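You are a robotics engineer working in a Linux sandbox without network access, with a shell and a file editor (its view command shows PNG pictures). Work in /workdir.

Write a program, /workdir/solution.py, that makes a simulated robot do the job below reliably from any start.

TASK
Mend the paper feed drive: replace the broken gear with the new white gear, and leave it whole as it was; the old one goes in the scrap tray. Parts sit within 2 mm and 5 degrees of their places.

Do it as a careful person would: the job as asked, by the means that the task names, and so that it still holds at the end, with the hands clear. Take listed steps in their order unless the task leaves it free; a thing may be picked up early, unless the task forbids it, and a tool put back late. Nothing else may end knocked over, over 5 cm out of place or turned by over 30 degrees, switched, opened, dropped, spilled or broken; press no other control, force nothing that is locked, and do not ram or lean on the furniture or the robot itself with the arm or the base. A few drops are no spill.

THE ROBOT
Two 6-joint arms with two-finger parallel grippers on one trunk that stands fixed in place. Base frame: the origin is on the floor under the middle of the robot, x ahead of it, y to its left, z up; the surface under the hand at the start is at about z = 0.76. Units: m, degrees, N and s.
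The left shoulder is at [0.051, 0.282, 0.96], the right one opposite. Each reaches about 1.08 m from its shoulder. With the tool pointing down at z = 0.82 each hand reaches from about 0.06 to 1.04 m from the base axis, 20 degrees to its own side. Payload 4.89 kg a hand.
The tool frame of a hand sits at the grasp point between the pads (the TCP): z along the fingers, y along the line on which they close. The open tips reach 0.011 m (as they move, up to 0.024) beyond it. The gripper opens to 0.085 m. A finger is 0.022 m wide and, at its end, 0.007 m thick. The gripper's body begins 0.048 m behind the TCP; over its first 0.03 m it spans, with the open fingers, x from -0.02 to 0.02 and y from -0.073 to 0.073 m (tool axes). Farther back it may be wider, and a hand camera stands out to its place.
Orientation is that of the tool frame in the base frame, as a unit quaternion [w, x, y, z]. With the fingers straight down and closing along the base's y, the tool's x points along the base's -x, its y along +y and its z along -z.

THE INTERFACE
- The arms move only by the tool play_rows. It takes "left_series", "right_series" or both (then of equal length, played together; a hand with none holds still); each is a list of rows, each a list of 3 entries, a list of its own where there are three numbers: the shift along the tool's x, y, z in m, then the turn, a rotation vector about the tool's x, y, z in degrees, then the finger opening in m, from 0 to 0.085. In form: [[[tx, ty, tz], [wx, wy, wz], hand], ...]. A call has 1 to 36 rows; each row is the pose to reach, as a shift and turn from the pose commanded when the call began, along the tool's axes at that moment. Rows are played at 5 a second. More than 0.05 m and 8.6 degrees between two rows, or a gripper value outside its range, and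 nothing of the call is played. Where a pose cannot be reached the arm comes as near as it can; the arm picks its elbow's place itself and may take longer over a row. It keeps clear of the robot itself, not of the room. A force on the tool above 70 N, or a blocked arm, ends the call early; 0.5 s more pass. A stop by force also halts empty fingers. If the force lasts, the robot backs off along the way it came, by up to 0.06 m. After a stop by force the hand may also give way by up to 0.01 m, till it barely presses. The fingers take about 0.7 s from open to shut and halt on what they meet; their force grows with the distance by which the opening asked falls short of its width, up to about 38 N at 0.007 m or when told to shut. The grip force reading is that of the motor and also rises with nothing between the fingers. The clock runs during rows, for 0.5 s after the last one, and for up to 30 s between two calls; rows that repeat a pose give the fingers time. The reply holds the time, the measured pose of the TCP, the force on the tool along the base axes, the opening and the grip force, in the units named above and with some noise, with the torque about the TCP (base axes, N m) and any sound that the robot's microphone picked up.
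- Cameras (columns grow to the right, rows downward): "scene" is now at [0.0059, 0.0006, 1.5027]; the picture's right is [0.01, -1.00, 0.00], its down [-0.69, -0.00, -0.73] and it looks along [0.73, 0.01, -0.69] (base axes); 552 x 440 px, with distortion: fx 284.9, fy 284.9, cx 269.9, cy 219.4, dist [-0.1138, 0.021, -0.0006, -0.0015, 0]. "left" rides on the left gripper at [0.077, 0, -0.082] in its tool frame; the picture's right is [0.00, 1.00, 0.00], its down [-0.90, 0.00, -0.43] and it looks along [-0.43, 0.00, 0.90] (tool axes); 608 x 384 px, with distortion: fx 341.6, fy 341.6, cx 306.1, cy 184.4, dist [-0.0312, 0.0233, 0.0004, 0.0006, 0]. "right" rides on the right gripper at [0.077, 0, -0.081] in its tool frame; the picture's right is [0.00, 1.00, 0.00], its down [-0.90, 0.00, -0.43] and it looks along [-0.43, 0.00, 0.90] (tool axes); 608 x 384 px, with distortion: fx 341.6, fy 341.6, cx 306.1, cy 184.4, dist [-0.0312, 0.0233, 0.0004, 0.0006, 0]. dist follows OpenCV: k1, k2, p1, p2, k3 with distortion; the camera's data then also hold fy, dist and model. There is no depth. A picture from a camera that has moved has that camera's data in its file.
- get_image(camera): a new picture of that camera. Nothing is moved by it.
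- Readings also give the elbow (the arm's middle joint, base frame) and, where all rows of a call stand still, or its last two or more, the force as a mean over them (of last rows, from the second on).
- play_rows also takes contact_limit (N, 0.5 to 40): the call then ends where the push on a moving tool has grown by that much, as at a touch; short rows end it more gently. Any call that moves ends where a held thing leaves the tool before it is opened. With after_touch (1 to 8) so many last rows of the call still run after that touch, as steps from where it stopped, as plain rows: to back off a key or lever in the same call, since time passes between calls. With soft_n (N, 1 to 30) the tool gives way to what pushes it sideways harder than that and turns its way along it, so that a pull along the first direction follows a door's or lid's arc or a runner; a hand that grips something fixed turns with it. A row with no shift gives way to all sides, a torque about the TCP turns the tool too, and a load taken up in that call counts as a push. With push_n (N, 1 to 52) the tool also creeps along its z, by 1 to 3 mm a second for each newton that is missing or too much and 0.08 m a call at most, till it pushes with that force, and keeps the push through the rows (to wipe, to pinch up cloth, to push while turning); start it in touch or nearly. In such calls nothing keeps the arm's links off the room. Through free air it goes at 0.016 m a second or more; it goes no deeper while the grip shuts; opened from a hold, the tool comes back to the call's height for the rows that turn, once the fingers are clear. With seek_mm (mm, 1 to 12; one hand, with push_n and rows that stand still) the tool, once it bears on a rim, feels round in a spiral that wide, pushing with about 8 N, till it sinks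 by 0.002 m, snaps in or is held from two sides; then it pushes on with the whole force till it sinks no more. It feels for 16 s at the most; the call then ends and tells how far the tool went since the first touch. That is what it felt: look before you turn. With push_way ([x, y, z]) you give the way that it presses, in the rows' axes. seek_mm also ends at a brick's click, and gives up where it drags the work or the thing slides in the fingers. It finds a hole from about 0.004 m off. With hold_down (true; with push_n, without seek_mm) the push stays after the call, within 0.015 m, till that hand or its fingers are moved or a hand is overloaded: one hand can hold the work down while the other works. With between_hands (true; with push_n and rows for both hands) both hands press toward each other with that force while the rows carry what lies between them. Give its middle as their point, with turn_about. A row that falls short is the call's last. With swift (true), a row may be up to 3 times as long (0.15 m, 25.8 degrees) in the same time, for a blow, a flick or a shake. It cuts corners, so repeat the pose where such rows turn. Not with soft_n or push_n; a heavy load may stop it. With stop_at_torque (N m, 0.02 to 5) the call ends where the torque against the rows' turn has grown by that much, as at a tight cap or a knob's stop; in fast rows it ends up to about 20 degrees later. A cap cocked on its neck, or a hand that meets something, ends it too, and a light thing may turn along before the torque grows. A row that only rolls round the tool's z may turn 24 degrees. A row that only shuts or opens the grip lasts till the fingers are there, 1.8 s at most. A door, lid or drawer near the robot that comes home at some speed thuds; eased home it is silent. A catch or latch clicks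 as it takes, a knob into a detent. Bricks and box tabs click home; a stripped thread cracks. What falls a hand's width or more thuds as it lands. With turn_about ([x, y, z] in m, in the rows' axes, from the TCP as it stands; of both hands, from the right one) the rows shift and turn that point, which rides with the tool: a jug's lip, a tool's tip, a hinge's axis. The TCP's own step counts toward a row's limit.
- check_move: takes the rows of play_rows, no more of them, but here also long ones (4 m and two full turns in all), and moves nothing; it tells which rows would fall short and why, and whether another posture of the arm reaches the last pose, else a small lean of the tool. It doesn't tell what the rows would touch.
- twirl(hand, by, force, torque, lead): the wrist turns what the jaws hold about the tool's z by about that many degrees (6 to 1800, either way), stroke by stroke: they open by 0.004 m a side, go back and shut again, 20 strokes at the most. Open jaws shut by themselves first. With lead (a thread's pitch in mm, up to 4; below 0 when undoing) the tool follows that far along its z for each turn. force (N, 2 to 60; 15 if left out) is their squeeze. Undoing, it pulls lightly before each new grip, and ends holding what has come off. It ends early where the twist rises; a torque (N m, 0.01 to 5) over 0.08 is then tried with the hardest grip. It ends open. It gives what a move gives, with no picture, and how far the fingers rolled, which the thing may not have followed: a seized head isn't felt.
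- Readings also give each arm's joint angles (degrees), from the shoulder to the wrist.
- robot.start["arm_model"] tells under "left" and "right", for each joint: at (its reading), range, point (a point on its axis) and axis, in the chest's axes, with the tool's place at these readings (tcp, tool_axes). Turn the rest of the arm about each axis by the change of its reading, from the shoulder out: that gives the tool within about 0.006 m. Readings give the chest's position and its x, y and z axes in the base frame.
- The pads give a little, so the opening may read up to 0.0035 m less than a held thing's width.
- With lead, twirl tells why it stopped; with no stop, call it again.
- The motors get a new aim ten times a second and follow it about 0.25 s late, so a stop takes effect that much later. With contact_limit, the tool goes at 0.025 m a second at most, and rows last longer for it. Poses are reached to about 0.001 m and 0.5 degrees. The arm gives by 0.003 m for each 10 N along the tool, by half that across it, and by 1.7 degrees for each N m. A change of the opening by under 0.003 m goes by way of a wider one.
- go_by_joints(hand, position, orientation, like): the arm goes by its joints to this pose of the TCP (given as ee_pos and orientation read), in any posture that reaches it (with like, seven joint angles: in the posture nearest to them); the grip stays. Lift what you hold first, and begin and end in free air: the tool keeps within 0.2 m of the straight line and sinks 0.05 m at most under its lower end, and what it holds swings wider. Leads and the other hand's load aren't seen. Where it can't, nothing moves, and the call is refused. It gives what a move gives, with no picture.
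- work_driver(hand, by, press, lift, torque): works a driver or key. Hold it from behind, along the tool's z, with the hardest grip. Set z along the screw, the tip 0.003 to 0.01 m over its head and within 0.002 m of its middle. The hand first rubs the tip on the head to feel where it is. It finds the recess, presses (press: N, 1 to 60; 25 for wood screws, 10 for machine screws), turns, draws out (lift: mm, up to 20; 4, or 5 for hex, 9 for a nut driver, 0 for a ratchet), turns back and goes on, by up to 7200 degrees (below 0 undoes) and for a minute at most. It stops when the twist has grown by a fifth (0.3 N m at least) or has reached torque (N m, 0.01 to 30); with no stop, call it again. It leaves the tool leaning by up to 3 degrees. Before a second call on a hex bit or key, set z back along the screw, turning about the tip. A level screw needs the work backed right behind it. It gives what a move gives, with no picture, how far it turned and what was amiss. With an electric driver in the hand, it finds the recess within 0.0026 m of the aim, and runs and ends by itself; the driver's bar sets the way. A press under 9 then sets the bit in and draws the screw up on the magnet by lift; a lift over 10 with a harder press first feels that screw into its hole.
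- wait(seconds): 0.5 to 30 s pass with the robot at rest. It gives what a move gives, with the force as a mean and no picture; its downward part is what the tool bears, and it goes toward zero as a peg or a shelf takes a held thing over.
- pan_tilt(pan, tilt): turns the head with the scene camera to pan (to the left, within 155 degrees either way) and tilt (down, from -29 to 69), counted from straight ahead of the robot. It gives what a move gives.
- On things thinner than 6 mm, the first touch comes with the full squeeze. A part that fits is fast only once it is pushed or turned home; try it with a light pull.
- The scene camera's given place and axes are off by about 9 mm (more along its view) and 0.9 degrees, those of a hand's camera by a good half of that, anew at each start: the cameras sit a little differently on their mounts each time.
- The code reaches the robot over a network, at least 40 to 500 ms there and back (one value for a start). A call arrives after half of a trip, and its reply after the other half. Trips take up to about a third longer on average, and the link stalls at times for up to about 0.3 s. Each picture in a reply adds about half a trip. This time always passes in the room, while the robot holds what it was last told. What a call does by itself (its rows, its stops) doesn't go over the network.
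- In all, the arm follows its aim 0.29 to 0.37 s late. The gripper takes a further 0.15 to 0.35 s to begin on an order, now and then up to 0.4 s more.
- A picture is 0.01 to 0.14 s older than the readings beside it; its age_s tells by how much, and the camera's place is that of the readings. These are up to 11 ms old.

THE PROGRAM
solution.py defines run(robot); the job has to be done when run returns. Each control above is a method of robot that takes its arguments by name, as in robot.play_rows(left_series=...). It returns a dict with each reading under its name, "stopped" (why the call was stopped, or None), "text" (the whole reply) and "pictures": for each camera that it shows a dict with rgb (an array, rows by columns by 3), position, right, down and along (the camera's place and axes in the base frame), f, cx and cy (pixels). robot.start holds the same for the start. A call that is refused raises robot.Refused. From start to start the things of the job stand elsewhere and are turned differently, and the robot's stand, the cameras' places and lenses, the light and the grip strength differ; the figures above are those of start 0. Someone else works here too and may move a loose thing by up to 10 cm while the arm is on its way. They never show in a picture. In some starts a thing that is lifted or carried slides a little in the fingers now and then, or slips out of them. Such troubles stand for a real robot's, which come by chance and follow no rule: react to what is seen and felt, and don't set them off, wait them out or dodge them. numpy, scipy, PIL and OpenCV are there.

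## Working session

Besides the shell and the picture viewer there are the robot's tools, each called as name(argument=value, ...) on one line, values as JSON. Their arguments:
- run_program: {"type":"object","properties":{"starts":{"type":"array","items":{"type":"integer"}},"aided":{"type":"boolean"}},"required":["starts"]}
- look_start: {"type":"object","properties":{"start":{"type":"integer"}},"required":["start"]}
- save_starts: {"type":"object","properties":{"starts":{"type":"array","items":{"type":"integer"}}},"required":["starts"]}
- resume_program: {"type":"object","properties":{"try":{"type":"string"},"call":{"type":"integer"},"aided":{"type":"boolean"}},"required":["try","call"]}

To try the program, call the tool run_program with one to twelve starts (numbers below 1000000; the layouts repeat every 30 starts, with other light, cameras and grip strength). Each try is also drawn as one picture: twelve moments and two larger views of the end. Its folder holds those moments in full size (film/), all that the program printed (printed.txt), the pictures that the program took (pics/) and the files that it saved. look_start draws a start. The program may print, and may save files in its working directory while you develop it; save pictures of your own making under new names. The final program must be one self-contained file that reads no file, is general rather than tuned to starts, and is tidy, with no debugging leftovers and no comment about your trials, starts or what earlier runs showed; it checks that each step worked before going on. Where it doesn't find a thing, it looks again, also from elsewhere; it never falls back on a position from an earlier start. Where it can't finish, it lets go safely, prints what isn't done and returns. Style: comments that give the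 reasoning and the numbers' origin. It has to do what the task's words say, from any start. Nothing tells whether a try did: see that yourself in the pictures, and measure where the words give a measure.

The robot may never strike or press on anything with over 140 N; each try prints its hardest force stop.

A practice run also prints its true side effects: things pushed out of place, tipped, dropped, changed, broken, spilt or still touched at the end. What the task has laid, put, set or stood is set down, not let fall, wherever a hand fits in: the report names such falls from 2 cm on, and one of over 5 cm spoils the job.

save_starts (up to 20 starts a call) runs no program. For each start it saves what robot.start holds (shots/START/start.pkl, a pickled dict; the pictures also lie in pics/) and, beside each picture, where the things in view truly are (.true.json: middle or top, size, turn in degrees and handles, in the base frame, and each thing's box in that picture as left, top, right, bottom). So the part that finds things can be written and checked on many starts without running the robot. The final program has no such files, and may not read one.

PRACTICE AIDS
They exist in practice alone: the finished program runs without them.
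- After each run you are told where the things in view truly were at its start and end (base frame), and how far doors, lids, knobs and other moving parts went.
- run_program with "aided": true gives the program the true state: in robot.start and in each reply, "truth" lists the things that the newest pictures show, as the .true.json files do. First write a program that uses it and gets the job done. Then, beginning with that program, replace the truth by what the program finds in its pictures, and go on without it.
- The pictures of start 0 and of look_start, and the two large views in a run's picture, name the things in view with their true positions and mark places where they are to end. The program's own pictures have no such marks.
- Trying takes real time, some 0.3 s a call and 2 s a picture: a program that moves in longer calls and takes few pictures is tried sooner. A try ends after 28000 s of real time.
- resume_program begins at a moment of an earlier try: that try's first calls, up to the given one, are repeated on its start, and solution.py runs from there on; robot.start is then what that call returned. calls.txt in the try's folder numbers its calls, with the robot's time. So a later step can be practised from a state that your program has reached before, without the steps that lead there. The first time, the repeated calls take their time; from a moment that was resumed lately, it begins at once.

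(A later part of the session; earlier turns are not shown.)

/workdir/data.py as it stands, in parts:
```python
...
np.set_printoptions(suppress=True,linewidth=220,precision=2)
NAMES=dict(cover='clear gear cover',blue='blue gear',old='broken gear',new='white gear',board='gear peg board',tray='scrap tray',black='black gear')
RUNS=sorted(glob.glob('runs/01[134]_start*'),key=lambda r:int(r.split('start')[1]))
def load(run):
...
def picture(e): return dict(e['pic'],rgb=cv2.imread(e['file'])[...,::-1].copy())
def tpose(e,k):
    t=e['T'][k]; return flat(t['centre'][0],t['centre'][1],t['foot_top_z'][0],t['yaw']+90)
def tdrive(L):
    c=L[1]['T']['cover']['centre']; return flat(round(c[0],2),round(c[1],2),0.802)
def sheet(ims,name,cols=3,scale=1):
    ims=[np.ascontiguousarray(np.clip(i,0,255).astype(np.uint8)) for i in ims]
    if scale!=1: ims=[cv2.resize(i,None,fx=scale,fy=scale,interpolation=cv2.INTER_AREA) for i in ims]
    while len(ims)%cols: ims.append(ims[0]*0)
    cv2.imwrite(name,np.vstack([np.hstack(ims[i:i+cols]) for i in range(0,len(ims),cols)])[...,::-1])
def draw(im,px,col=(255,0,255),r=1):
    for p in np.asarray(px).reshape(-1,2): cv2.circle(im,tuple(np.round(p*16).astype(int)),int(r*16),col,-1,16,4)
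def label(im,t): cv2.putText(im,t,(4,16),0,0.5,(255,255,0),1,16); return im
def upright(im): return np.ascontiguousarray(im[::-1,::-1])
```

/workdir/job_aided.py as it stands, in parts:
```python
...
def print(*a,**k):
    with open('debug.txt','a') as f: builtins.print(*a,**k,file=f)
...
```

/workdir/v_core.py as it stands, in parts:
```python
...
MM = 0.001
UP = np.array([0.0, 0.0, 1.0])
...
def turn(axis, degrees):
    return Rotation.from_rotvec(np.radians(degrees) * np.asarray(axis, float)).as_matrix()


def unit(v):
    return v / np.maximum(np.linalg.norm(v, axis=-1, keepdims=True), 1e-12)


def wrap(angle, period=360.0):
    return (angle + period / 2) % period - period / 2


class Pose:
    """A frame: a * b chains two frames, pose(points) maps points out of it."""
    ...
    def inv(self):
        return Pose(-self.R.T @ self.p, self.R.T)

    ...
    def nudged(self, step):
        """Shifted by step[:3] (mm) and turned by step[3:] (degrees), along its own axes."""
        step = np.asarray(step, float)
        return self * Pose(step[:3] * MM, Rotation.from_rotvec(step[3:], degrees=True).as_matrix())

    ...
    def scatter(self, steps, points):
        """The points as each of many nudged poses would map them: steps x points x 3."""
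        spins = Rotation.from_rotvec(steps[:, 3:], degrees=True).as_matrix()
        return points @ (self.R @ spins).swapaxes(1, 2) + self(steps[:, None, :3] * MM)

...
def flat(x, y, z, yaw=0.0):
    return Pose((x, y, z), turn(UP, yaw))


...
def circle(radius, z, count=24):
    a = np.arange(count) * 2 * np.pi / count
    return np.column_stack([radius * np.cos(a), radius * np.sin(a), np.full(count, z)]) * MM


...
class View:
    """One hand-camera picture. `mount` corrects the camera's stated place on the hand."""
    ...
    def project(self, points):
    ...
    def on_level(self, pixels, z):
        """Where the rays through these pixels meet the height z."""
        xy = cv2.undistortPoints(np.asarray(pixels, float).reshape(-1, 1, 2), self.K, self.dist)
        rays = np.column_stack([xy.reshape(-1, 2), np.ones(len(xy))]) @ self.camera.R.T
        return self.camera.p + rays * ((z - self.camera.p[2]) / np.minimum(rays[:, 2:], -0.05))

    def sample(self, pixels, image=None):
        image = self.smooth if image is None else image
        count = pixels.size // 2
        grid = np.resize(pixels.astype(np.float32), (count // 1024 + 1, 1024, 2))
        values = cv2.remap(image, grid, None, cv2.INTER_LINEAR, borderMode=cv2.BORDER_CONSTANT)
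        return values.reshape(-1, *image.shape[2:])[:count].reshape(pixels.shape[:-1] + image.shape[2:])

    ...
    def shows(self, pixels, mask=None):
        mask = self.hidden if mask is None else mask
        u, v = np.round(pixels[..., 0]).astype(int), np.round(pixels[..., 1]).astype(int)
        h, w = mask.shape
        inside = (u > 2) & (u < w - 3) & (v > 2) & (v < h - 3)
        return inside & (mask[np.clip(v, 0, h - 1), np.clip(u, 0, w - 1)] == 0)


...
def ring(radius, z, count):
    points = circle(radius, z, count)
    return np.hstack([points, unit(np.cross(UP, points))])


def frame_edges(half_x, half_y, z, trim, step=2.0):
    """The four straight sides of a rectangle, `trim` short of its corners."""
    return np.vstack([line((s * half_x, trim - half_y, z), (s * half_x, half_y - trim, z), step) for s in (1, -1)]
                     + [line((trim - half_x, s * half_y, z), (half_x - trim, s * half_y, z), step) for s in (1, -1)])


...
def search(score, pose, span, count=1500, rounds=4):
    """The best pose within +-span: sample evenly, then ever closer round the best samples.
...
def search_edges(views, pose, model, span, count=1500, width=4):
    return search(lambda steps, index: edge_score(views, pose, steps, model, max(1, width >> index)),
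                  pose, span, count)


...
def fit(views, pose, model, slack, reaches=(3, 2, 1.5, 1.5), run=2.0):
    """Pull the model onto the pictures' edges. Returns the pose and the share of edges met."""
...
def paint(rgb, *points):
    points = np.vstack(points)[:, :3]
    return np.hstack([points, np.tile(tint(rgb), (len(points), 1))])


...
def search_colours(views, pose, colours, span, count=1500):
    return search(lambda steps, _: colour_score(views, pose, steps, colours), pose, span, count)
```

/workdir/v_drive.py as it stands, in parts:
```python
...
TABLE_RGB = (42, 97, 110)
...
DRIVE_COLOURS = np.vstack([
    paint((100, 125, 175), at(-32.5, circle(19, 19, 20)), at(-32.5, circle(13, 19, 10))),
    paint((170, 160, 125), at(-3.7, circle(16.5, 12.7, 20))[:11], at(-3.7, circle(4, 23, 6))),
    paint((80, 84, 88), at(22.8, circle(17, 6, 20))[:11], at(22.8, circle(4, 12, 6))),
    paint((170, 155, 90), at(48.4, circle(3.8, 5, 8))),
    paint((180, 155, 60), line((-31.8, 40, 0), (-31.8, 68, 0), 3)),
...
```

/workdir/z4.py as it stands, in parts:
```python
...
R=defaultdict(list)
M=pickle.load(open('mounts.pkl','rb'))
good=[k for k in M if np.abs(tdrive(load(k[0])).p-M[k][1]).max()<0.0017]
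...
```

View /workdir/pics/z2.png

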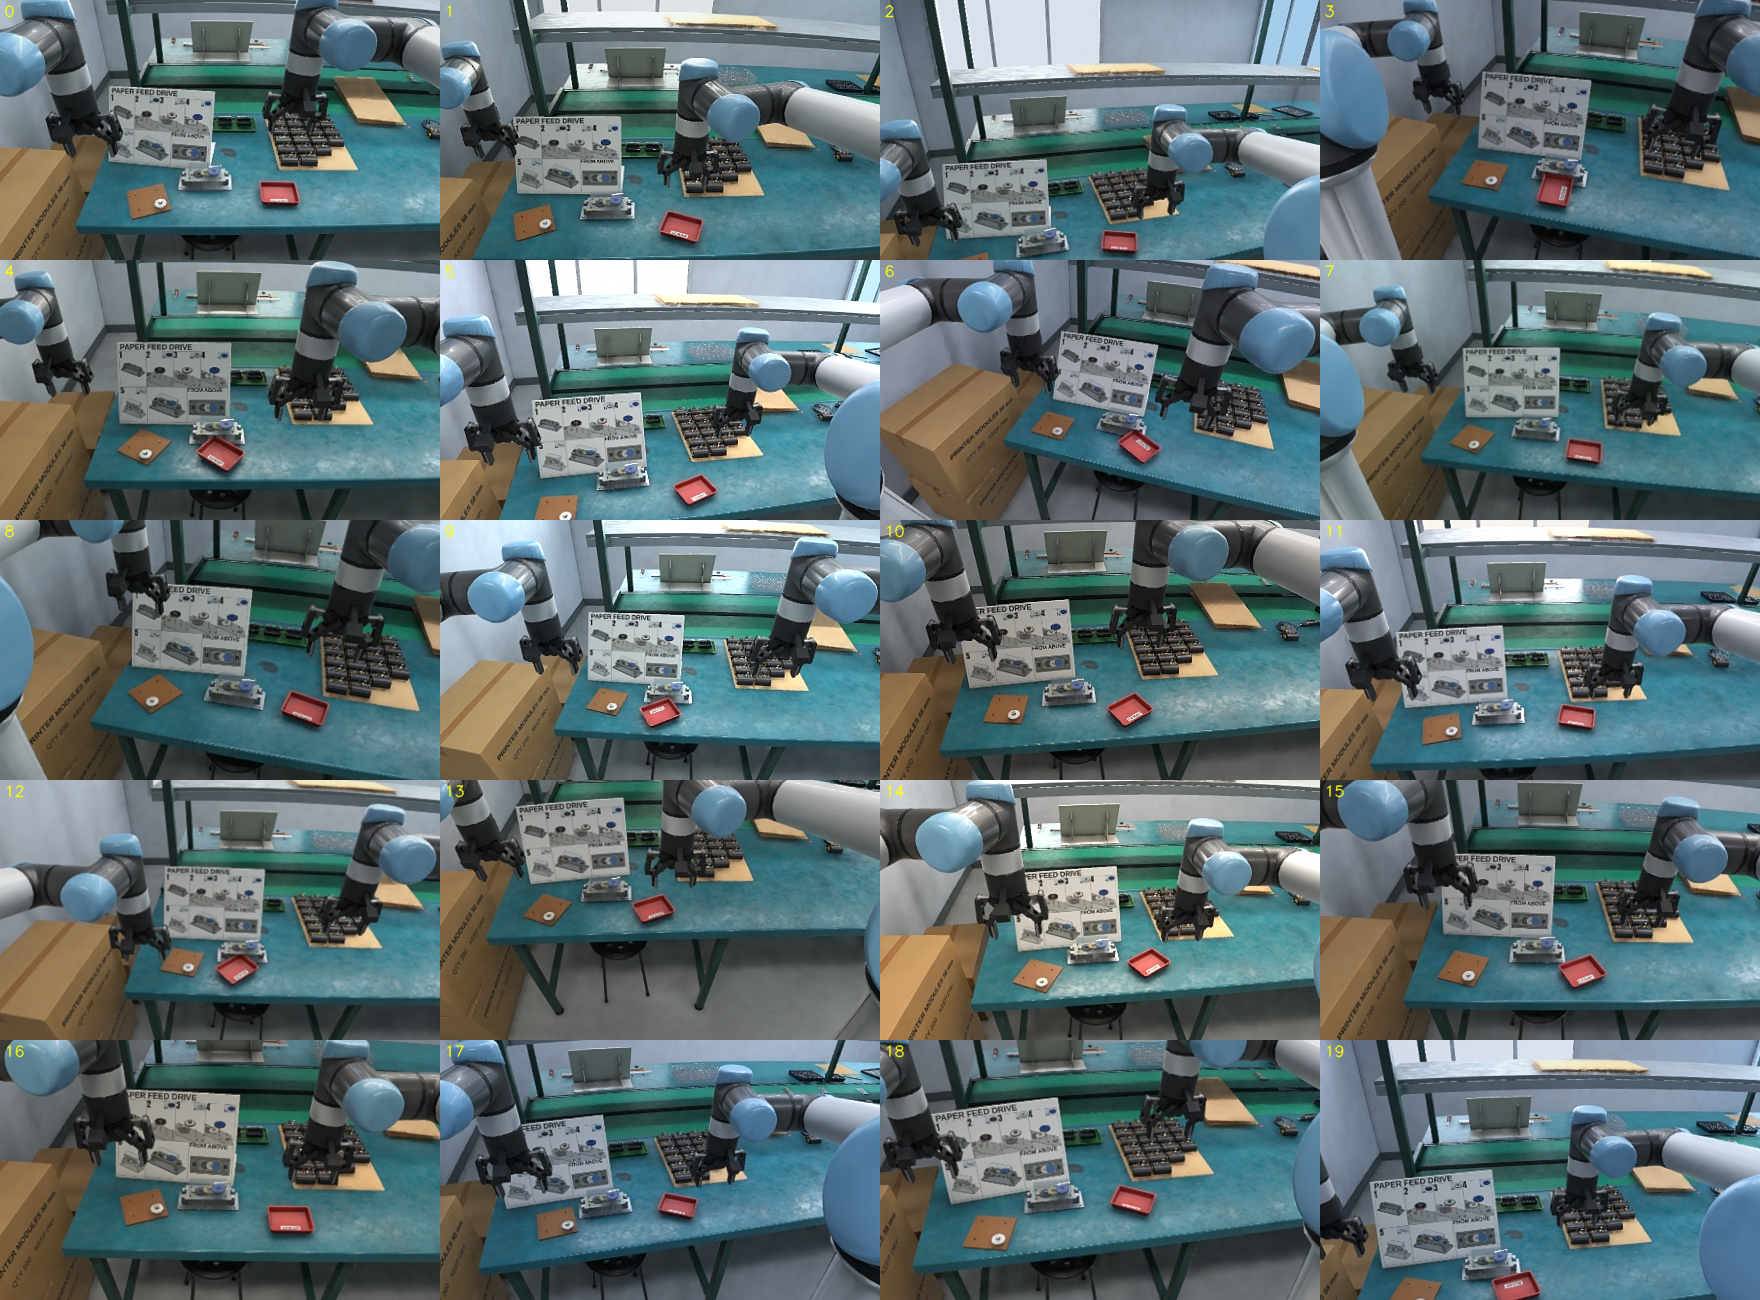

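```bash
cd /workdir && cat >> v_core.py <<'E'


def hue_mask(view, hues, saturation):
    """The pixels whose hue (degrees) lies in this range and that are at least this saturated."""
    hue, strength, value = np.moveaxis(cv2.cvtColor(cv2.GaussianBlur(view.rgb, (0, 0), 1.5), cv2.COLOR_RGB2HSV), -1, 0)
    return ((hue - hues[0]) % 360 < hues[1] - hues[0]) & (strength > saturation) & (value > 40) & (view.hidden == 0)


def patches(view, mask, z, areas):
    """The middles of the mask's patches whose area (mm2), taken to lie at height z, is in range."""
    found = []
    for outline in cv2.findContours(mask.astype(np.uint8), cv2.RETR_EXTERNAL, cv2.CHAIN_APPROX_SIMPLE)[0]:
        if len(outline) > 4:
            moments = cv2.moments((view.on_level(cv2.convexHull(outline), z)[:, :2] / MM).astype(np.float32))
            if areas[0] < moments["m00"] < areas[1]:
                found.append(np.r_[np.array([moments["m10"], moments["m01"]]) / moments["m00"] * MM, z])
    return found
E
cat > v_bench.py <<'E'
from v_drive import *

TABLE_Z = 0.76
BOARD_COLOURS = np.vstack([paint((140, 98, 65), frame_edges(62, 62, 0, 0, 10), frame_edges(18, 18, 0, 0, 12)),
                           paint(TABLE_RGB, frame_edges(77, 77, -6, 0, 10))])
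TRAY_COLOURS = np.vstack([paint((190, 75, 75), frame_edges(45, 60, 20, 0, 10), frame_edges(15, 30, 0, 0, 15)),
                          paint(TABLE_RGB, frame_edges(57, 72, 20, 0, 10))])
# Seen from afar, the table all round tells the drive from its drawing on the leaflet.
DRIVE_FROM_AFAR = np.vstack([DRIVE_COLOURS, paint(TABLE_RGB, frame_edges(58, 110, -42, 0, 16))])


def board_edges(eye):
    return frame_edges(68, 68, 0, 6)


def find_by_colour(view, colours, hues, saturation, areas, height, anchor, span):
    """Try the colour model on every patch of its main colour, turned every way about `anchor`."""
    best = None, 0.0
    for middle in patches(view, hue_mask(view, hues, saturation), height + anchor[2], areas):
        if 0.3 < middle[0] < 1.1 and abs(middle[1]) < 0.7:
            shifted = colours - np.r_[anchor, 0, 0, 0]
            pose, score = search_colours([view], Pose(middle), shifted, (span, span, 0, 0, 0, 180), 2500)
            best = max(best, (pose * Pose(-anchor), score), key=lambda found: found[1])
    return best


def find_drive(view):
    return find_by_colour(view, DRIVE_FROM_AFAR, (206, 245), 0.18, (400, 4000), TABLE_Z + 0.042, np.array([0, -32.5, 19]) * MM, 8)


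def find_board(view):
    return find_by_colour(view, BOARD_COLOURS, (14, 36), 0.28, (6000, 26000), TABLE_Z + 0.006, np.zeros(3), 25)


def find_tray(view):
    return find_by_colour(view, TRAY_COLOURS, (-15, 12), 0.3, (4000, 20000), TABLE_Z + 0.004, np.array([0, 0, 0.015]), 25)
E
cat > t_find.py <<'E'
from data import *
from v_bench import *
import time,json
for r in RUNS:
    L=load(r); d=tdrive(L); t=time.time()
    V=[View(picture(e),e['w'],np.zeros(6)) for e in L[:2]]
    for s in ('left','right'):
        j=json.load(open(f'{r}/pics/000_{s}.json')); j['rgb']=cv2.imread(f'{r}/pics/000_{s}.png')[...,::-1].copy()
        V.append(View(j,0.085,np.zeros(6)))
    out=r[5:].ljust(12)
    for k,f,T,per in (('drive',find_drive,d,360),('board',find_board,tpose(L[1],'board'),90),('tray',find_tray,tpose(L[1],'tray'),180)):
        out+=' | '+k
        for v in V:
            p,s=f(v)
            out+=' %.2f(%3.0f,%3.0f)'%(s,np.hypot(*(p.p-T.p)[:2])/MM,wrap(p.yaw-T.yaw,per)) if p else ' '*14
    print(out,round(time.time()-t,1))
E
python t_find.py
```

```text
011_start1   | drive 0.67(  9,  1) 0.46( 62,143) 0.70(  3,  4)               | board 0.93( 13,  1)               0.91( 10,  2) 0.45(646,-24) | tray               0.92(  2, -0)               0.89(  6, -0) 0.9
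011_start2   | drive 0.59(  7, -1) 0.34( 54,-22) 0.32(229, 47)               | board 0.89(  5,  0) 0.48(664,-13) 0.88(  5,  1)               | tray               0.72(  2, -0)               0.64(  5, -0) 0.7
013_start3   | drive 0.48( 61, 88) 0.49( 50, 86) 0.44( 70, 91)               | board 0.94(  5, -1)               0.91(  1, -1)               | tray 0.82(  5, -2) 0.56( 13, -2) 0.54( 10, -1) 0.74(  4,  1) 1.1
013_start4   | drive 0.37( 47, 45)                             0.40( 51, 82) | board 0.88(  4, -0)               0.88(  5,  0) 0.69(  5,  2) | tray 0.63( 12, -1) 0.83(  4,  0)               0.75(  4, -1) 0.8
013_start5   | drive 0.62(  2,  0) 0.75(  4, -1) 0.32(170, 29)               | board 0.89(  4,  0) 0.49(655, -1) 0.89(  5,  0)               | tray               0.88(  1, -1)               0.89(  1, -0) 0.9
013_start6   | drive 0.45( 72, 88) 0.42(195,-12) 0.32(205, 66) 0.49(147, 44) | board 0.94(  1, -0)               0.90(  4, -1) 0.76(  8, -3) | tray 0.73(  9, -0) 0.77(  4, -2) 0.56( 13, -2) 0.82(  6, -0) 1.6
013_start7   | drive 0.31(207, 15) 0.46( 13, -2)               0.41( 12,-11) | board 0.93(  5, -0)               0.88(  3,  0) 0.42(674, 23) | tray 0.72(  5,  1) 0.90( 10, -1)               0.84( 10, -1) 0.7
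013_start8   | drive 0.70(  7, -0) 0.46( 24,-15) 0.68(  9,  1) 0.71( 10, -1) | board 0.94( 10,  0)               0.92(  9,  1) 0.38(690, 31) | tray 0.60( 17,  0) 0.92( 10, -0)               0.84(  9,  0) 0.9
013_start9   | drive 0.31(233,  4) 0.37( 46, 63) 0.31(234, -2)               | board 0.87(  7, -0)               0.89(  7, -0)               | tray 0.81(  5, -1) 0.65(  6,  0) 0.63(  6, -1) 0.70( 10, -1) 0.7
013_start10  | drive 0.64(  1,  0) 0.78(  6, -0) 0.59(  5, -3) 0.66(  7, -0) | board 0.92(  4,  1)               0.89(  4,  1) 0.80(  6,  1) | tray               0.92(  4, -0) 0.65( 11, -1) 0.89(  2, -0) 1.2
014_start11  | drive 0.63(  6, -1) 0.59(  5, -2) 0.31(140, 12) 0.40( 12,-13) | board 0.90(  7,  1) 0.34(682,-12) 0.88(  8,  1) 0.34(680,-12) | tray               0.85(  7, -0) 0.51( 16, 85) 0.80(  9, -0) 1.2
014_start12  | drive 0.36( 45, 27) 0.41( 45, 55)               0.39(152,-153) | board 0.82(  3, -2) 0.68(  6, -2) 0.87(  1, -2) 0.50(638, 12) | tray 0.76( 13, -0) 0.70(  5, -0) 0.48( 15, -2) 0.58(  8, -0) 0.8
014_start13  | drive 0.32(166,-173) 0.45(  4,  5)                             | board 0.92( 13,  1)               0.88( 13,  1) 0.52(626, 26) | tray 0.77(  9, -1) 0.89(  4,  0) 0.64( 12,  0) 0.81(  4,  1) 0.7
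014_start14  | drive 0.49(  3, -3) 0.44( 72,-111) 0.29(165, 36)               | board 0.79(  4, -1) 0.79( 14,  1) 0.86(  5,  1) 0.50(622, 27) | tray               0.80( 10,  0) 0.65(  2,  1) 0.77(  8,  1) 0.8
014_start15  | drive 0.61(  7,  1) 0.72(  3,  5) 0.47(  8, -6) 0.63(  5,  7) | board 0.91(  4,  0)               0.92(  3, -0) 0.36(675, 17) | tray               0.91(  2,  0) 0.77( 15, -1) 0.90(  2,  1) 0.9
014_start16  | drive 0.66( 11, -1) 0.74(  3, -1) 0.32(223, -6)               | board 0.88(  7, -1) 0.52(600,-21) 0.91(  6, -1) 0.53(600,-24) | tray               0.88(  1, -0) 0.67( 21,  2) 0.86(  2, -0) 0.8
014_start17  | drive 0.58(  3,  2) 0.35( 58, -3) 0.36( 58,-73)               | board 0.86(  3,  2) 0.61( 12,  1) 0.88(  4,  1) 0.47(584, -8) | tray               0.79(  4,  0) 0.58( 19,-89) 0.73(  5, -0) 1.1
014_start18  | drive 0.64(  9,  3) 0.29( 57,-18) 0.34( 22,  9) 0.73(  9, -3) | board 0.89(  7, -0)               0.89(  6, -0)               | tray               0.85(  5, -1)               0.87(  7, -1) 1.1
014_start19  | drive 0.48( 90,114) 0.51(123,102) 0.32(212, 32) 0.50(124,100) | board 0.90(  7, -0)               0.86(  9,  1) 0.47(653, 15) | tray 0.69(  5, -1) 0.87(  5, -1)               0.88(  4, -0) 1.2
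014_start30  | drive 0.66(  6,  1) 0.74(  4,  0) 0.35(257, -0)               | board 0.89(  4,  0)               0.84(  5, -0) 0.46(618,-19) | tray               0.85(  6,  1)               0.84(  6,  0) 0.8
014_start31  | drive 0.68(  7, -0) 0.50( 64,161) 0.32(187,176) 0.69(  7, -2) | board 0.93(  8,  1)               0.91(  8,  1)               | tray               0.92(  7,  1)               0.87(  5,  1) 0.9
014_start32  | drive 0.53( 20,  7) 0.40( 40,137) 0.35( 81,-62) 0.63(  6, -2) | board 0.88(  9,  1) 0.47(660,-11) 0.91(  7,  0) 0.43(656,-14) | tray               0.84(  2,  0)               0.85(  3, -0) 1.5
```

```bash
cd /workdir && cat > v_gear.py <<'E'
from v_bench import *


class Gear:
    """A gear of module 0.8, in mm from the middle of its foot: a toothed wheel and a hub or pinion on top."""

    def __init__(self, name, teeth, face, hub, height, rgb, hues):
        self.name, self.teeth, self.face, self.hub, self.height = name, teeth, face, hub, height
        self.radius, self.rgb, self.hues = 0.4 * teeth, rgb, hues

    def rough_edges(self, eye):
        """Tooth flanks, wherever round the wheel they may lie, and the bore."""
        flanks = circle(self.radius, self.face, 48)
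        return np.vstack([np.hstack([flanks, unit(flanks * (1, 1, 0))]), ring(2, self.height, 10)])

    def edges(self, eye):
        """Tip, flank, root and flank of each tooth, with a tooth on the x axis, and the bore."""
        out = circle(1, 0, 4 * self.teeth) / MM
        radius = self.radius + np.resize([1.0, 0, -0.6, 0], (len(out), 1))
        way = np.cross(UP, out) + np.resize([0, -2.5, 0, 2.5], (len(out), 1)) * out
        teeth = np.hstack([(out * radius + UP * self.face) * MM, unit(way)])
        return np.vstack([teeth] + [ring(2, self.height, 16)] * 3)

    def tooth_wave(self, view, pose, steps):
        """The beat of tooth and gap round the wheel, as a complex number for each nudged pose.

        Its size nears 1 where every tooth falls in step; its angle tells how the wheel is turned."""
        points = np.vstack([circle(self.radius + 0.2, self.face, 4 * self.teeth), circle(self.radius - 2.5, self.face, self.teeth)])
        pixels = view.project(pose.scatter(steps, points))
        rim, face = np.split(view.sample(pixels), [4 * self.teeth], axis=1)
        unlike = np.linalg.norm(rim.reshape(len(steps), -1, 4, 3) - face[:, :, None], axis=-1)
        wave = -unlike @ np.array([1, 1j, -1, -1j])
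        seen = view.shows(pixels[:, :4 * self.teeth:4])
        return np.sum(seen * wave / (np.abs(wave) + 6), axis=1) / np.maximum(seen.sum(1), 0.6 * self.teeth)

    def find(self, view, guess, span):
        span = np.array(span, float)
        pose, _ = search_edges([view], guess, self.rough_edges, span, 2500, 3)
        start = pose
        pose, beat = search(lambda steps, _: np.abs(self.tooth_wave(view, start, steps)), start,
                            np.minimum(span, (1.5, 1.5, 2, 4, 4, 0)), 600)
        phase = np.angle(self.tooth_wave(view, pose, np.zeros((1, 6)))[0], deg=True) / self.teeth
        slack = np.minimum(span, (3, 3, 3, 6, 6, 0)) + (0, 0, 0, 0, 0, 1)
        pose, share = fit([view], pose * flat(0, 0, 0, phase), self.edges, slack, (2, 1.5, 1.5, 1), 0.5)
        return pose, beat, share


BLUE = Gear("blue gear", 56, 18, 7, 27, (62, 95, 160), (206, 245))
OLD = Gear("broken gear", 50, 11.7, 7, 22, (188, 168, 126), (36, 64))
NEW = Gear("white gear", 50, 11.7, 7, 22, (200, 200, 198), None)
E
cat > t_gear.py <<'E'
from data import *
from v_gear import *
import time,sys
from collections import defaultdict
M=pickle.load(open('mounts.pkl','rb'))
G=dict(blue=BLUE,old=OLD,new=NEW)
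rng=np.random.default_rng(0)
R=defaultdict(list); bad=[]
for r in RUNS:
    L=load(r)
    for i,e in enumerate(L):
        k,*ph=e['tag'].split()
        if k not in G or (r,e['side']) not in M or ph[0] not in ('before','carried','after') or e['w']<0.01: continue
        v=View(picture(e),e['w'],M[r,e['side']][0]); T=tpose(e,k); T=Pose(T.p,Pose(e['p'],e['R']).R@np.diag([-1,1,-1])) if ph[0]=='carried' else T
        if ph[0]=='carried': T=Pose(T.p,turn(UP,T.yaw))
        span=np.array((8,2,10,4,14,0)) if ph[0]=='carried' else np.array((8,8,1,1,1,0))
        t=time.time()
        p,beat,share=G[k].find(v,T.nudged(rng.uniform(-.6,.6,6)*span),span)
        d=T.inv()*p; err=d.p/MM
        R[k,ph[0]].append(np.r_[err,p.tilt-e['T'][k]['tilt'],beat,share,time.time()-t])
        if np.abs(err).max()>2.5 or beat<0.35 or abs(p.tilt-e['T'][k]['tilt'])>3:
            print(r,i,e['tag'],R[k,ph[0]][-1])
            im=v.rgb.astype(np.uint8); draw(im,v.project(p(G[k].edges(0)[::2,:3])),r=0.6); bad.append(label(upright(im)[:260,150:460].copy(),'%s %d'%(r[9:],i)))
for k,a in R.items():
    a=np.array(a); print(k,len(a),'med',np.median(a,0),'sd',1.48*np.median(abs(a-np.median(a,0)),0),'min',a.min(0)[4:6])
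if bad: sheet(bad[:24],'pics/z2.png',6)
E
python t_gear.py
```

```text
runs/011_start1 10 blue before [-3.73  4.97 -0.39  1.92  0.33  0.18  0.14]
runs/011_start1 12 blue carried [-0.77 -0.24  2.77  0.17  0.77  0.54  0.13]
runs/011_start1 14 blue after [  5.7  -12.56   0.93   0.77   0.27   0.21   0.12]
runs/011_start1 15 old before [-3.2  -1.48 -0.19  0.88  0.27  0.27  0.11]
runs/011_start1 17 old carried [-0.64 -1.9   2.67  3.63  0.79  0.58  0.12]
runs/011_start1 18 old after [10.88  4.18 -2.12  2.54  0.24  0.17  0.12]
runs/011_start1 19 new before [-2.6  -0.35  0.23  3.06  0.49  0.48  0.11]
runs/011_start1 21 new carried [ 0.18 -1.23  6.63  8.75  0.48  0.37  0.12]
runs/011_start1 23 new after [-6.24 -0.28  0.48  2.07  0.25  0.21  0.12]
runs/011_start1 24 blue before [-0.05  0.87  1.59  3.48  0.46  0.6   0.13]
runs/011_start1 26 blue carried [-2.71 -1.33  4.04  0.84  0.71  0.67  0.13]
runs/011_start1 28 blue after [-4.86  5.84 -0.76  0.58  0.3   0.22  0.13]
runs/011_start2 9 blue before [-4.08 -4.64  1.01  2.91  0.27  0.24  0.13]
runs/011_start2 11 blue carried [ 3.52  1.57  5.56 11.41  0.45  0.38  0.12]
runs/011_start2 18 old before [11.44 11.77 -1.4   1.58  0.22  0.25  0.13]
runs/011_start2 21 old after [-5.08  2.14 -1.    1.87  0.25  0.23  0.13]
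runs/011_start2 26 new after [-1.08  3.22  0.91  3.    0.28  0.29  0.12]
runs/011_start2 29 blue carried [-0.45 -2.89 -4.65  2.77  0.48  0.31  0.13]
runs/011_start2 31 blue after [-3.21 -3.24 -2.36  3.02  0.33  0.32  0.12]
runs/013_start3 10 blue before [ 3.79  3.18 -0.07  1.18  0.2   0.19  0.12]
runs/013_start3 15 old before [-5.91  2.52  0.02  3.11  0.23  0.26  0.13]
runs/013_start3 17 old carried [ 1.48 -0.68  2.96  8.59  0.49  0.56  0.12]
runs/013_start3 18 old after [11.25 -0.2  -0.4  -0.63  0.24  0.21  0.13]
runs/013_start3 19 new before [ 10.71 -12.81   0.83   1.32   0.2    0.13   0.13]
runs/013_start3 24 blue before [-2.99 -1.27  0.03  3.3   0.48  0.41  0.12]
runs/013_start3 28 blue after [ 0.82 -2.53 -0.93  0.96  0.35  0.29  0.12]
runs/013_start4 9 blue before [-2.3  -2.25 -0.18  1.3   0.31  0.39  0.12]
runs/013_start4 13 blue after [  6.65 -11.49   0.54   3.3    0.25   0.21   0.12]
runs/013_start4 14 old before [-8.97 10.09 -0.23  3.35  0.35  0.24  0.12]
runs/013_start4 16 old carried [-2.07  3.65 16.83 15.32  0.4   0.16  0.12]
runs/013_start4 17 old after [ 7.75  8.38 -0.06 -1.82  0.25  0.25  0.12]
runs/013_start4 18 new before [11.16 16.35 -0.52  3.11  0.27  0.24  0.11]
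runs/013_start4 20 new carried [ 1.79 -1.5   2.85 10.43  0.53  0.47  0.12]
runs/013_start4 22 new after [-4.11 -3.62 -1.98  1.03  0.29  0.34  0.12]
runs/013_start4 25 blue carried [ 5.38 -0.16  4.81 14.21  0.52  0.29  0.12]
runs/013_start4 27 blue after [ 12.13 -10.64   2.27   0.97   0.3    0.26   0.12]
runs/013_start5 10 blue before [-0.56 -2.99  0.4   0.32  0.31  0.35  0.12]
runs/013_start5 19 old before [-6.36  1.43  3.16  2.22  0.3   0.29  0.12]
runs/013_start5 22 old after [-10.29  -2.38   0.     1.58   0.32   0.35   0.12]
runs/013_start5 28 blue before [-4.16 -3.28  0.02  3.32  0.25  0.18  0.12]
runs/013_start6 10 blue before [3.39 2.18 1.86 1.48 0.3  0.19 0.12]
runs/013_start6 15 old before [-8.16 -0.33  1.64  2.12  0.16  0.22  0.12]
runs/013_start6 18 old after [ 9.17  7.56 -1.31 -0.9   0.3   0.26  0.11]
runs/013_start6 19 new before [14.83 10.28 -0.89  3.16  0.29  0.19  0.12]
runs/013_start6 24 blue before [-2.24 -2.17 -1.22  3.07  0.46  0.43  0.13]
runs/013_start6 26 blue carried [-1.8  -1.12  2.58  1.21  0.69  0.54  0.12]
runs/013_start6 28 blue after [16.34 12.81 -1.02  1.55  0.32  0.19  0.12]
runs/013_start7 10 blue before [6.3  2.65 0.38 2.26 0.22 0.23 0.11]
runs/013_start7 15 old before [-9.36  9.13  0.07  1.82  0.32  0.19  0.11]
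runs/013_start7 19 new before [  8.82 -15.2    2.47   0.92   0.29   0.18   0.12]
runs/013_start7 23 new after [-4.46 -4.53 -0.89  1.55  0.23  0.29  0.12]
runs/013_start7 28 blue after [-2.63  5.51 -0.58  1.57  0.29  0.19  0.13]
runs/013_start8 14 blue after [-0.84  1.75  1.72  3.22  0.54  0.49  0.13]
runs/013_start8 15 old before [-2.2  -0.66  0.23  1.52  0.32  0.3   0.13]
runs/013_start8 18 old after [-11.56  -0.62  -0.04   0.57   0.32   0.29   0.12]
runs/013_start8 19 new before [10.8   0.24  1.46  0.87  0.19  0.17  0.11]
runs/013_start8 21 new carried [0.98 0.76 3.49 6.91 0.59 0.67 0.11]
runs/013_start9 10 blue before [ 2.98 -5.09  0.38  0.71  0.31  0.15  0.12]
runs/013_start9 12 blue carried [ 8.17  1.59 -5.75  3.15  0.33  0.3   0.12]
runs/013_start9 14 blue after [-1.05 -3.83 -1.77  2.05  0.23  0.24  0.12]
runs/013_start9 15 old before [-10.03   9.7   -1.99   1.34   0.3    0.21   0.12]
runs/013_start9 17 old carried [ 9.79  0.86 -7.78  1.53  0.35  0.37  0.12]
runs/013_start9 18 old after [-8.53 10.52  1.31 -1.25  0.34  0.18  0.11]
runs/013_start9 19 new before [ -8.13 -15.62   0.89   0.13   0.29   0.17   0.11]
runs/013_start9 21 new carried [ 2.06  2.85 -6.58 16.55  0.36  0.3   0.11]
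runs/013_start9 23 new after [-11.98   7.86   0.6    0.93   0.25   0.24   0.11]
runs/013_start9 26 blue carried [-0.61  0.78  1.65  3.42  0.7   0.55  0.12]
runs/013_start9 28 blue after [ 2.99 -5.14 -0.78  0.78  0.28  0.17  0.12]
runs/013_start10 10 blue before [-4.49 -4.05  0.48  3.31  0.27  0.22  0.12]
runs/013_start10 12 blue carried [-1.67 -0.26  2.86  0.69  0.78  0.89  0.12]
runs/013_start10 14 blue after [ 1.98 -2.98 -0.98  2.16  0.26  0.25  0.13]
runs/013_start10 15 old before [-0.87 -0.52  0.51  2.52  0.3   0.44  0.12]
runs/013_start10 17 old carried [-3.75 -0.49  4.02  2.53  0.6   0.41  0.12]
runs/013_start10 19 new before [  6.37 -14.51   2.14   2.47   0.24   0.12   0.11]
runs/013_start10 23 new after [  1.26 -15.4    1.19   2.51   0.26   0.2    0.11]
runs/013_start10 24 blue before [ 2.13 -2.65 -0.57  1.28  0.25  0.25  0.11]
runs/013_start10 28 blue after [ 7.84  6.32 -0.13  1.85  0.16  0.24  0.14]
runs/014_start11 10 blue before [ 0.71 -3.4  -0.04  1.26  0.34  0.29  0.12]
runs/014_start11 22 old after [  4.32 -12.71   1.29   0.66   0.29   0.22   0.11]
runs/014_start11 23 new before [  3.86 -11.28  -0.65   0.78   0.27   0.21   0.11]
runs/014_start11 27 new after [ 2.47  4.18 -1.01  1.77  0.28  0.28  0.11]
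runs/014_start11 28 blue before [-2.72 -7.65  0.05  1.28  0.19  0.14  0.12]
runs/014_start11 30 blue carried [ 4.85 -0.06  6.83 15.58  0.43  0.3   0.12]
runs/014_start11 32 blue after [2.32 1.27 0.85 2.16 0.26 0.31 0.12]
runs/014_start12 12 blue carried [ 2.32 -3.03  1.39  3.9   0.43  0.27  0.12]
runs/014_start12 14 blue after [ -4.96 -12.93  -0.73   2.32   0.14   0.15   0.11]
runs/014_start12 15 old before [  7.42 -12.23   0.68   0.74   0.23   0.22   0.11]
runs/014_start12 17 old carried [ 1.92  0.38  5.05 13.6   0.58  0.53  0.11]
runs/014_start12 18 old after [ 0.1   3.16  1.   -1.69  0.23  0.25  0.11]
runs/014_start12 19 new before [  5.5  -13.64  -0.68   2.31   0.21   0.2    0.11]
runs/014_start12 21 new carried [-0.48 -1.54  3.26 11.72  0.67  0.35  0.11]
runs/014_start12 23 new after [1.24 4.22 0.92 1.36 0.26 0.38 0.11]
runs/014_start12 28 blue after [-4.26  3.19 -1.65  0.64  0.3   0.22  0.11]
runs/014_start13 10 blue before [-4.62  3.6  -1.38  0.8   0.22  0.22  0.12]
runs/014_start13 15 old before [-6.55 -0.98  0.2   1.75  0.18  0.28  0.11]
runs/014_start13 18 old after [-7.83 -3.45 -0.63  0.49  0.31  0.29  0.11]
runs/014_start13 19 new before [ 8.47 11.52 -0.93  2.06  0.21  0.25  0.11]
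runs/014_start15 10 blue before [ -2.08 -10.9    0.98   1.89   0.22   0.18   0.12]
runs/014_start15 12 blue carried [ 4.15  0.7   5.44 15.06  0.51  0.36  0.12]
runs/014_start15 15 old before [-10.08   5.05   1.36   1.62   0.31   0.27   0.11]
runs/014_start15 18 old after [ -7.25 -16.53   1.84   0.63   0.29   0.23   0.11]
runs/014_start15 19 new before [  8.56 -15.45   1.34   0.54   0.27   0.15   0.11]
runs/014_start15 26 blue carried [-4.3  -0.41  3.92  3.3   0.65  0.49  0.12]
runs/014_start15 28 blue after [-1.05  1.3   0.76  1.88  0.33  0.29  0.12]
runs/014_start16 10 blue before [-5.16  4.68 -0.15  0.41  0.25  0.27  0.12]
runs/014_start16 15 old before [-7.34 -0.53 -1.34  1.71  0.22  0.29  0.11]
runs/014_start16 17 old carried [-1.17 -0.76  2.86  0.87  0.75  0.85  0.11]
runs/014_start16 18 old after [-7.66 10.32  0.37  2.98  0.45  0.25  0.11]
runs/014_start16 24 blue before [-0.92 -2.66 -0.67  3.07  0.47  0.46  0.12]
runs/014_start16 26 blue carried [-2.   -1.41  4.73  0.37  0.72  0.63  0.12]
runs/014_start16 28 blue after [ 0.54 -6.69 -0.9   0.94  0.31  0.23  0.12]
runs/014_start17 9 blue before [ 3.35 13.72 -2.09  0.89  0.23  0.24  0.12]
runs/014_start17 11 blue carried [11.74 -0.12  5.66 24.98  0.44  0.19  0.12]
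runs/014_start17 13 blue after [-1.11  2.55  1.62  3.06  0.64  0.52  0.12]
runs/014_start17 18 old before [-0.87  3.78  2.    2.89  0.31  0.23  0.12]
runs/014_start17 20 old carried [ 0.38  1.29  5.73 10.2   0.5   0.43  0.11]
runs/014_start17 21 old after [-9.13 -3.24  0.75  2.11  0.33  0.31  0.12]
runs/014_start17 26 new after [ 7.83 -9.57 -1.86  2.37  0.2   0.21  0.14]
runs/014_start17 29 blue carried [-0.22 -0.59  0.63  4.72  0.64  0.51  0.13]
runs/014_start17 31 blue after [-5.2  -0.95  0.46  1.58  0.23  0.18  0.12]
runs/014_start18 9 blue before [-0.79 -3.24 -0.26  1.    0.3   0.31  0.12]
runs/014_start18 11 blue carried [ 1.98 -2.59  3.42  6.71  0.56  0.26  0.11]
runs/014_start18 13 blue after [ 0.74 -5.23 -1.34  3.09  0.23  0.19  0.13]
runs/014_start18 18 old before [-8.97  3.19  1.15  2.31  0.21  0.29  0.12]
runs/014_start18 20 old carried [ 1.67 -1.85  5.06 13.75  0.46  0.49  0.11]
runs/014_start18 21 old after [-3.33  0.5  -1.03  2.35  0.35  0.37  0.11]
runs/014_start18 22 new before [13.   -8.82 -0.68  3.08  0.24  0.2   0.11]
runs/014_start18 24 new carried [-2.9   1.63  4.15  8.58  0.62  0.41  0.11]
runs/014_start18 29 blue carried [ 4.25  3.11 -0.37 11.73  0.45  0.35  0.13]
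runs/014_start19 10 blue before [-3.22 -3.87  1.69  1.91  0.24  0.19  0.12]
runs/014_start19 15 old before [-0.58 -3.04  2.67  1.48  0.19  0.19  0.13]
runs/014_start19 17 old carried [-1.33  3.14  6.31  7.86  0.56  0.31  0.12]
runs/014_start19 18 old after [7.44 6.79 0.57 1.97 0.29 0.27 0.11]
runs/014_start19 19 new before [ 10.2  -12.26   0.18   1.49   0.16   0.19   0.12]
runs/014_start19 28 blue after [-2.68 -0.59  1.69  2.05  0.29  0.32  0.12]
runs/014_start30 10 blue before [-1.08 -9.42  1.66  1.1   0.21  0.17  0.12]
runs/014_start30 12 blue carried [ 0.86 -0.52  3.53  0.26  0.83  0.82  0.12]
runs/014_start30 19 old before [ -4.89 -11.01  -0.21   1.44   0.15   0.23   0.12]
runs/014_start30 22 old after [-6.53  2.49  0.03  1.1   0.23  0.29  0.12]
runs/014_start30 23 new before [-6.99 11.36 -0.91  0.86  0.2   0.21  0.11]
runs/014_start30 25 new carried [-1.79 -0.46  2.45  5.67  0.79  0.46  0.11]
runs/014_start30 27 new after [-13.16 -11.81  -0.51   0.74   0.26   0.22   0.11]
runs/014_start30 28 blue before [1.84 0.99 0.34 2.99 0.33 0.24 0.12]
runs/014_start30 30 blue carried [-2.84  0.65  1.77  3.91  0.6   0.51  0.12]
runs/014_start30 32 blue after [-3.66 -3.71  0.49  2.59  0.25  0.23  0.12]
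runs/014_start31 10 blue before [-3.13 -3.41  1.7   2.48  0.26  0.23  0.13]
runs/014_start31 14 blue after [2.72 1.01 1.88 2.48 0.38 0.25 0.12]
runs/014_start31 15 old before [-3.09  0.23 -0.4   0.38  0.24  0.23  0.12]
runs/014_start31 17 old carried [-1.52  1.02  2.22  4.    0.8   0.52  0.11]
runs/014_start31 18 old after [-3.88 -2.68 -1.19  1.01  0.23  0.28  0.12]
runs/014_start31 19 new before [ -3.91 -15.66   2.19   2.37   0.28   0.17   0.11]
runs/014_start31 28 blue after [6.53 3.58 0.02 2.5  0.24 0.22 0.13]
runs/014_start32 9 blue before [-0.38 -3.18 -0.59  1.43  0.38  0.36  0.13]
runs/014_start32 18 old before [-10.73  -7.09  -0.1    1.01   0.22   0.3    0.11]
runs/014_start32 20 old carried [ 5.57 -0.36 -5.83  2.95  0.49  0.47  0.11]
runs/014_start32 21 old after [-8.93 -5.05  0.2   1.94  0.36  0.44  0.11]
runs/014_start32 22 new before [ -6.58 -15.76   0.45   1.66   0.17   0.27   0.12]
runs/014_start32 26 new after [-2.75  4.76  0.73  1.94  0.25  0.39  0.12]
runs/014_start32 27 blue before [3.2  0.75 0.97 1.09 0.37 0.26 0.12]
runs/014_start32 31 blue after [-0.62 -2.46 -0.02  1.54  0.31  0.39  0.12]
('blue', 'before') 42 med [-0.53 -1.17  0.04  1.28  0.34  0.27  0.12] sd [3.17 2.99 0.87 1.06 0.13 0.14 0.01] min [0.19 0.14]
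('blue', 'carried') 40 med [-0.16 -0.24  1.8   0.67  0.75  0.65  0.12] sd [1.5  0.89 1.09 1.3  0.13 0.33 0.01] min [0.33 0.19]
('blue', 'after') 40 med [-0.56 -0.64  0.09  1.94  0.33  0.3   0.12] sd [2.52 3.5  1.07 1.11 0.12 0.15 0.01] min [0.14 0.15]
('old', 'before') 21 med [-5.91  0.23  0.07  1.64  0.24  0.26  0.12] sd [5.1  4.38 0.7  0.71 0.08 0.05 0.01] min [0.15 0.19]
('old', 'carried') 21 med [-0.53  0.14  2.35  1.53  0.75  0.58  0.11] sd [1.36 1.06 1.2  3.01 0.2  0.31 0.  ] min [0.35 0.16]
('old', 'after') 21 med [-3.88 -0.2   0.    1.1   0.3   0.27  0.11] sd [6.88 4.82 1.09 1.5  0.08 0.07 0.  ] min [0.23 0.17]
('new', 'before') 21 med [ 5.5  -8.82  0.23  1.49  0.27  0.2   0.11] sd [ 8.27 10.27  1.35  1.22  0.09  0.06  0.  ] min [0.16 0.12]
('new', 'carried') 21 med [-0.48 -0.19  1.84  0.18  0.82  0.83  0.11] sd [0.97 1.12 0.91 0.71 0.09 0.07 0.  ] min [0.36 0.3 ]
('new', 'after') 21 med [-0.29 -0.03  0.27  1.03  0.29  0.39  0.11] sd [1.5  1.91 0.88 0.96 0.14 0.26 0.01] min [0.2 0.2]
```

```bash
cd /workdir && python - <<'E'
s=open('v_gear.py').read()
a=s.index('    def rough_edges'); b=s.index('    def edges')
s=s[:a]+s[b:]
a=s.index('    def tooth_wave'); b=s.index('BLUE =')
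s=s[:a]+'''    def tooth_waves(self, view, pose, steps):
        """The beat of tooth and gap, as a complex number for each nudged pose and tooth."""
        points = np.vstack([circle(self.radius + 0.2, self.face, 4 * self.teeth), circle(self.radius - 2.5, self.face, self.teeth)])
        pixels = view.project(pose.scatter(steps, points))
        rim, face = np.split(view.sample(pixels), [4 * self.teeth], axis=1)
        unlike = np.linalg.norm(rim.reshape(len(steps), -1, 4, 3) - face[:, :, None], axis=-1)
        wave = -unlike @ np.array([1, 1j, -1, -1j])
        seen = view.shows(pixels[:, :4 * self.teeth:4])
        return seen * wave / (np.abs(wave) + 6) / np.maximum(seen.sum(1, keepdims=True), 0.7 * self.teeth)

    def find(self, view, guess, span):
        span = np.array(span, float)

        def beat(steps, index):
            # At first only neighbouring teeth need be in step; in the end, all of them.
            sectors = np.linspace(0, self.teeth, max(1, 8 >> index), endpoint=False).astype(int)
            return np.concatenate([np.abs(np.add.reduceat(self.tooth_waves(view, guess, some), sectors, axis=1)).sum(1)
                                   for some in np.array_split(steps, len(steps) // 1000 + 1)])

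        count = int(np.clip(3 * np.prod(np.maximum(1, span / (0.6, 0.6, 1.2, 3, 3, 1))), 500, 20000))
        pose, beat = search(beat, guess, span, count)
        phase = np.angle(self.tooth_waves(view, pose, np.zeros((1, 6))).sum(), deg=True) / self.teeth
        slack = np.minimum(span, (3, 3, 3, 6, 6, 0)) + (0, 0, 0, 0, 0, 1)
        pose, share = fit([view], pose * flat(0, 0, 0, phase), self.edges, slack, (2, 1.5, 1.5, 1), 0.5)
        return pose, beat, share


'''+s[b:]
open('v_gear.py','w').write(s)
s=open('t_gear.py').read()
s=s.replace("span=np.array((8,2,10,4,14,0)) if ph[0]=='carried' else np.array((8,8,1,1,1,0))","span=np.array((8,1.2,10,2,14,0)) if ph[0]=='carried' else np.array((10,10,1.5,0,0,0))")
s=s.replace("np.abs(err).max()>2.5 or beat<0.35","np.abs(err*(1,1,.6)).max()>2.5 or beat<0.45")
s=s.replace("print(r,i,e['tag'],R[k,ph[0]][-1])","len(bad)<24 and print(r[9:],i,e['tag'],R[k,ph[0]][-1])")
s+="print(len(bad),'bad')\n"
open('t_gear.py','w').write(s)
E
python t_gear.py
```

```text
start9 17 old carried [-0.1   0.2   2.72  3.19  0.77  0.55  0.1 ]
('blue', 'before') 42 med [-0.23 -0.14  0.51  0.    0.83  0.89  0.06] sd [0.55 0.61 0.32 0.   0.06 0.08 0.  ] min [0.73 0.74]
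('blue', 'carried') 40 med [-0.45 -0.12  1.36  0.34  0.74  0.86  0.1 ] sd [0.89 1.   0.6  0.37 0.04 0.04 0.  ] min [0.62 0.6 ]
('blue', 'after') 40 med [-0.15 -0.1   0.31  0.    0.84  0.9   0.06] sd [0.56 0.78 0.27 0.   0.06 0.09 0.  ] min [0.71 0.74]
('old', 'before') 21 med [-0.36  0.2   0.35  0.    0.6   0.81  0.05] sd [0.78 0.62 0.37 0.   0.07 0.04 0.  ] min [0.45 0.74]
('old', 'carried') 21 med [-0.47 -0.42  1.55 -0.33  0.77  0.85  0.09] sd [0.68 0.59 0.8  0.35 0.03 0.05 0.  ] min [0.72 0.55]
('old', 'after') 21 med [-0.1  -0.33  0.19  0.    0.69  0.88  0.05] sd [0.78 0.96 0.25 0.   0.06 0.05 0.  ] min [0.58 0.58]
('new', 'before') 21 med [-0.19  0.07  0.8   0.    0.94  0.98  0.05] sd [1.06 0.51 0.27 0.   0.01 0.02 0.  ] min [0.92 0.94]
('new', 'carried') 21 med [-0.34 -0.19  1.23  0.17  0.77  0.85  0.09] sd [0.67 0.74 0.52 0.36 0.03 0.03 0.  ] min [0.7 0.8]
('new', 'after') 21 med [-0.08 -0.11  0.23  0.    0.92  0.9   0.05] sd [0.61 1.04 0.52 0.   0.02 0.02 0.  ] min [0.85 0.87]
1 bad
```

```bash
cd /workdir && for d in 0 0.15 0.3; do sed "s/np.resize(\[1.0, 0, -0.6, 0\], (len(out), 1))$/np.resize([1.0, 0, -0.6, 0], (len(out), 1)) + $d/" v_gear.py > v_gear2.py; sed 's/from v_gear/from v_gear2/; s/(10,10,1.5,0,0,0)/(4,4,5,0,0,0)/' t_gear.py > t_gear2.py; echo $d; python t_gear2.py | grep -v '^start' | grep -v after | cut -c1-110; done
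```

```text
0
('blue', 'before') 42 med [-0.23 -0.09  0.6   0.    0.83  0.88  0.05] sd [0.55 0.63 0.27 0.   0.06 0.1  0.  ] 
('blue', 'carried') 40 med [-0.45 -0.12  1.36  0.34  0.74  0.86  0.11] sd [0.89 1.   0.6  0.37 0.04 0.04 0.01]
('old', 'before') 21 med [-0.36  0.19  0.56  0.    0.6   0.81  0.05] sd [0.76 0.7  0.57 0.   0.07 0.03 0.  ] m
('old', 'carried') 21 med [-0.47 -0.42  1.55 -0.33  0.77  0.85  0.1 ] sd [0.68 0.59 0.8  0.35 0.03 0.05 0.  ] 
('new', 'before') 21 med [-0.2   0.03  0.81  0.    0.94  0.98  0.05] sd [1.08 0.65 0.48 0.   0.01 0.02 0.  ] m
('new', 'carried') 21 med [-0.34 -0.19  1.23  0.17  0.77  0.85  0.1 ] sd [0.67 0.74 0.52 0.36 0.03 0.03 0.  ] 
1 bad
0.15
('blue', 'before') 42 med [-0.25 -0.56 -0.2   0.    0.83  0.88  0.06] sd [0.55 0.53 0.28 0.   0.06 0.09 0.01] 
('blue', 'carried') 40 med [-0.09 -0.14  1.02  0.29  0.74  0.85  0.13] sd [0.89 0.92 0.56 0.45 0.04 0.02 0.01]
('old', 'before') 21 med [-0.38  0.01 -0.3   0.    0.6   0.8   0.06] sd [0.77 0.48 0.63 0.   0.07 0.04 0.  ] m
('old', 'carried') 21 med [-0.05 -0.43  1.14 -0.27  0.77  0.83  0.11] sd [0.71 0.6  0.88 0.58 0.03 0.03 0.  ] 
('new', 'before') 21 med [-0.3  -0.32 -0.08  0.    0.94  0.97  0.05] sd [0.88 0.66 0.43 0.   0.01 0.03 0.  ] m
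('new', 'carried') 21 med [ 0.03 -0.2   0.74  0.11  0.77  0.83  0.11] sd [0.68 0.72 0.6  0.3  0.03 0.03 0.01] 
1 bad
0.3
('blue', 'before') 42 med [-0.26 -1.   -0.96  0.    0.83  0.88  0.06] sd [0.59 0.57 0.31 0.   0.06 0.08 0.01] 
('blue', 'carried') 40 med [ 0.28 -0.16  0.62  0.32  0.74  0.83  0.14] sd [0.93 0.87 0.54 0.37 0.04 0.02 0.01]
('old', 'before') 21 med [-0.41 -0.17 -1.17  0.    0.6   0.79  0.06] sd [0.76 0.61 0.7  0.   0.07 0.02 0.  ] m
('old', 'carried') 21 med [ 0.38 -0.43  0.65 -0.23  0.77  0.83  0.12] sd [0.76 0.61 0.86 0.52 0.03 0.03 0.01] 
('new', 'before') 21 med [-0.03 -0.48 -0.89  0.    0.94  0.96  0.06] sd [0.79 0.56 0.35 0.   0.01 0.04 0.  ] m
('new', 'carried') 21 med [ 0.4  -0.21  0.28  0.13  0.77  0.82  0.12] sd [0.68 0.71 0.7  0.36 0.03 0.03 0.01] 
1 bad
```

```bash
cd /workdir && sed -i 's/self.radius, self.rgb, self.hues = 0.4 \* teeth, rgb, hues/self.radius, self.rgb, self.hues = 0.4 * teeth + 0.12, rgb, hues/' v_gear.py && cat > z4.py <<'E'
from data import *
ims=[]
for r in RUNS:
    for i,e in enumerate(load(r)):
        if e['tag'].startswith(('fallen','abort')):
            ims.append(label(upright(picture(e)['rgb']),'%s %d %s'%(r[5:],i,e['tag'])))
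            if 'fallen' in e['tag']: print(r,i,e['T'][e['tag'].split()[1]])
print(len(ims)); sheet(ims[:12],'pics/z2.png',3)
E
python z4.py
```

```text
runs/014_start14 9 {'name': 'clear gear cover', 'centre': [0.763, -0.079, 0.778], 'size': [0.12, 0.054, 0.036], 'yaw': -90.0, 'tilt': 0, 'foot_top_z': [0.76, 0.795]}
runs/014_start14 10 {'name': 'clear gear cover', 'centre': [0.763, -0.079, 0.778], 'size': [0.12, 0.054, 0.036], 'yaw': -90.0, 'tilt': 0, 'foot_top_z': [0.76, 0.795]}
runs/014_start14 11 {'name': 'clear gear cover', 'centre': [0.763, -0.079, 0.778], 'size': [0.12, 0.054, 0.036], 'yaw': -90.0, 'tilt': 0, 'foot_top_z': [0.76, 0.795]}
6
```

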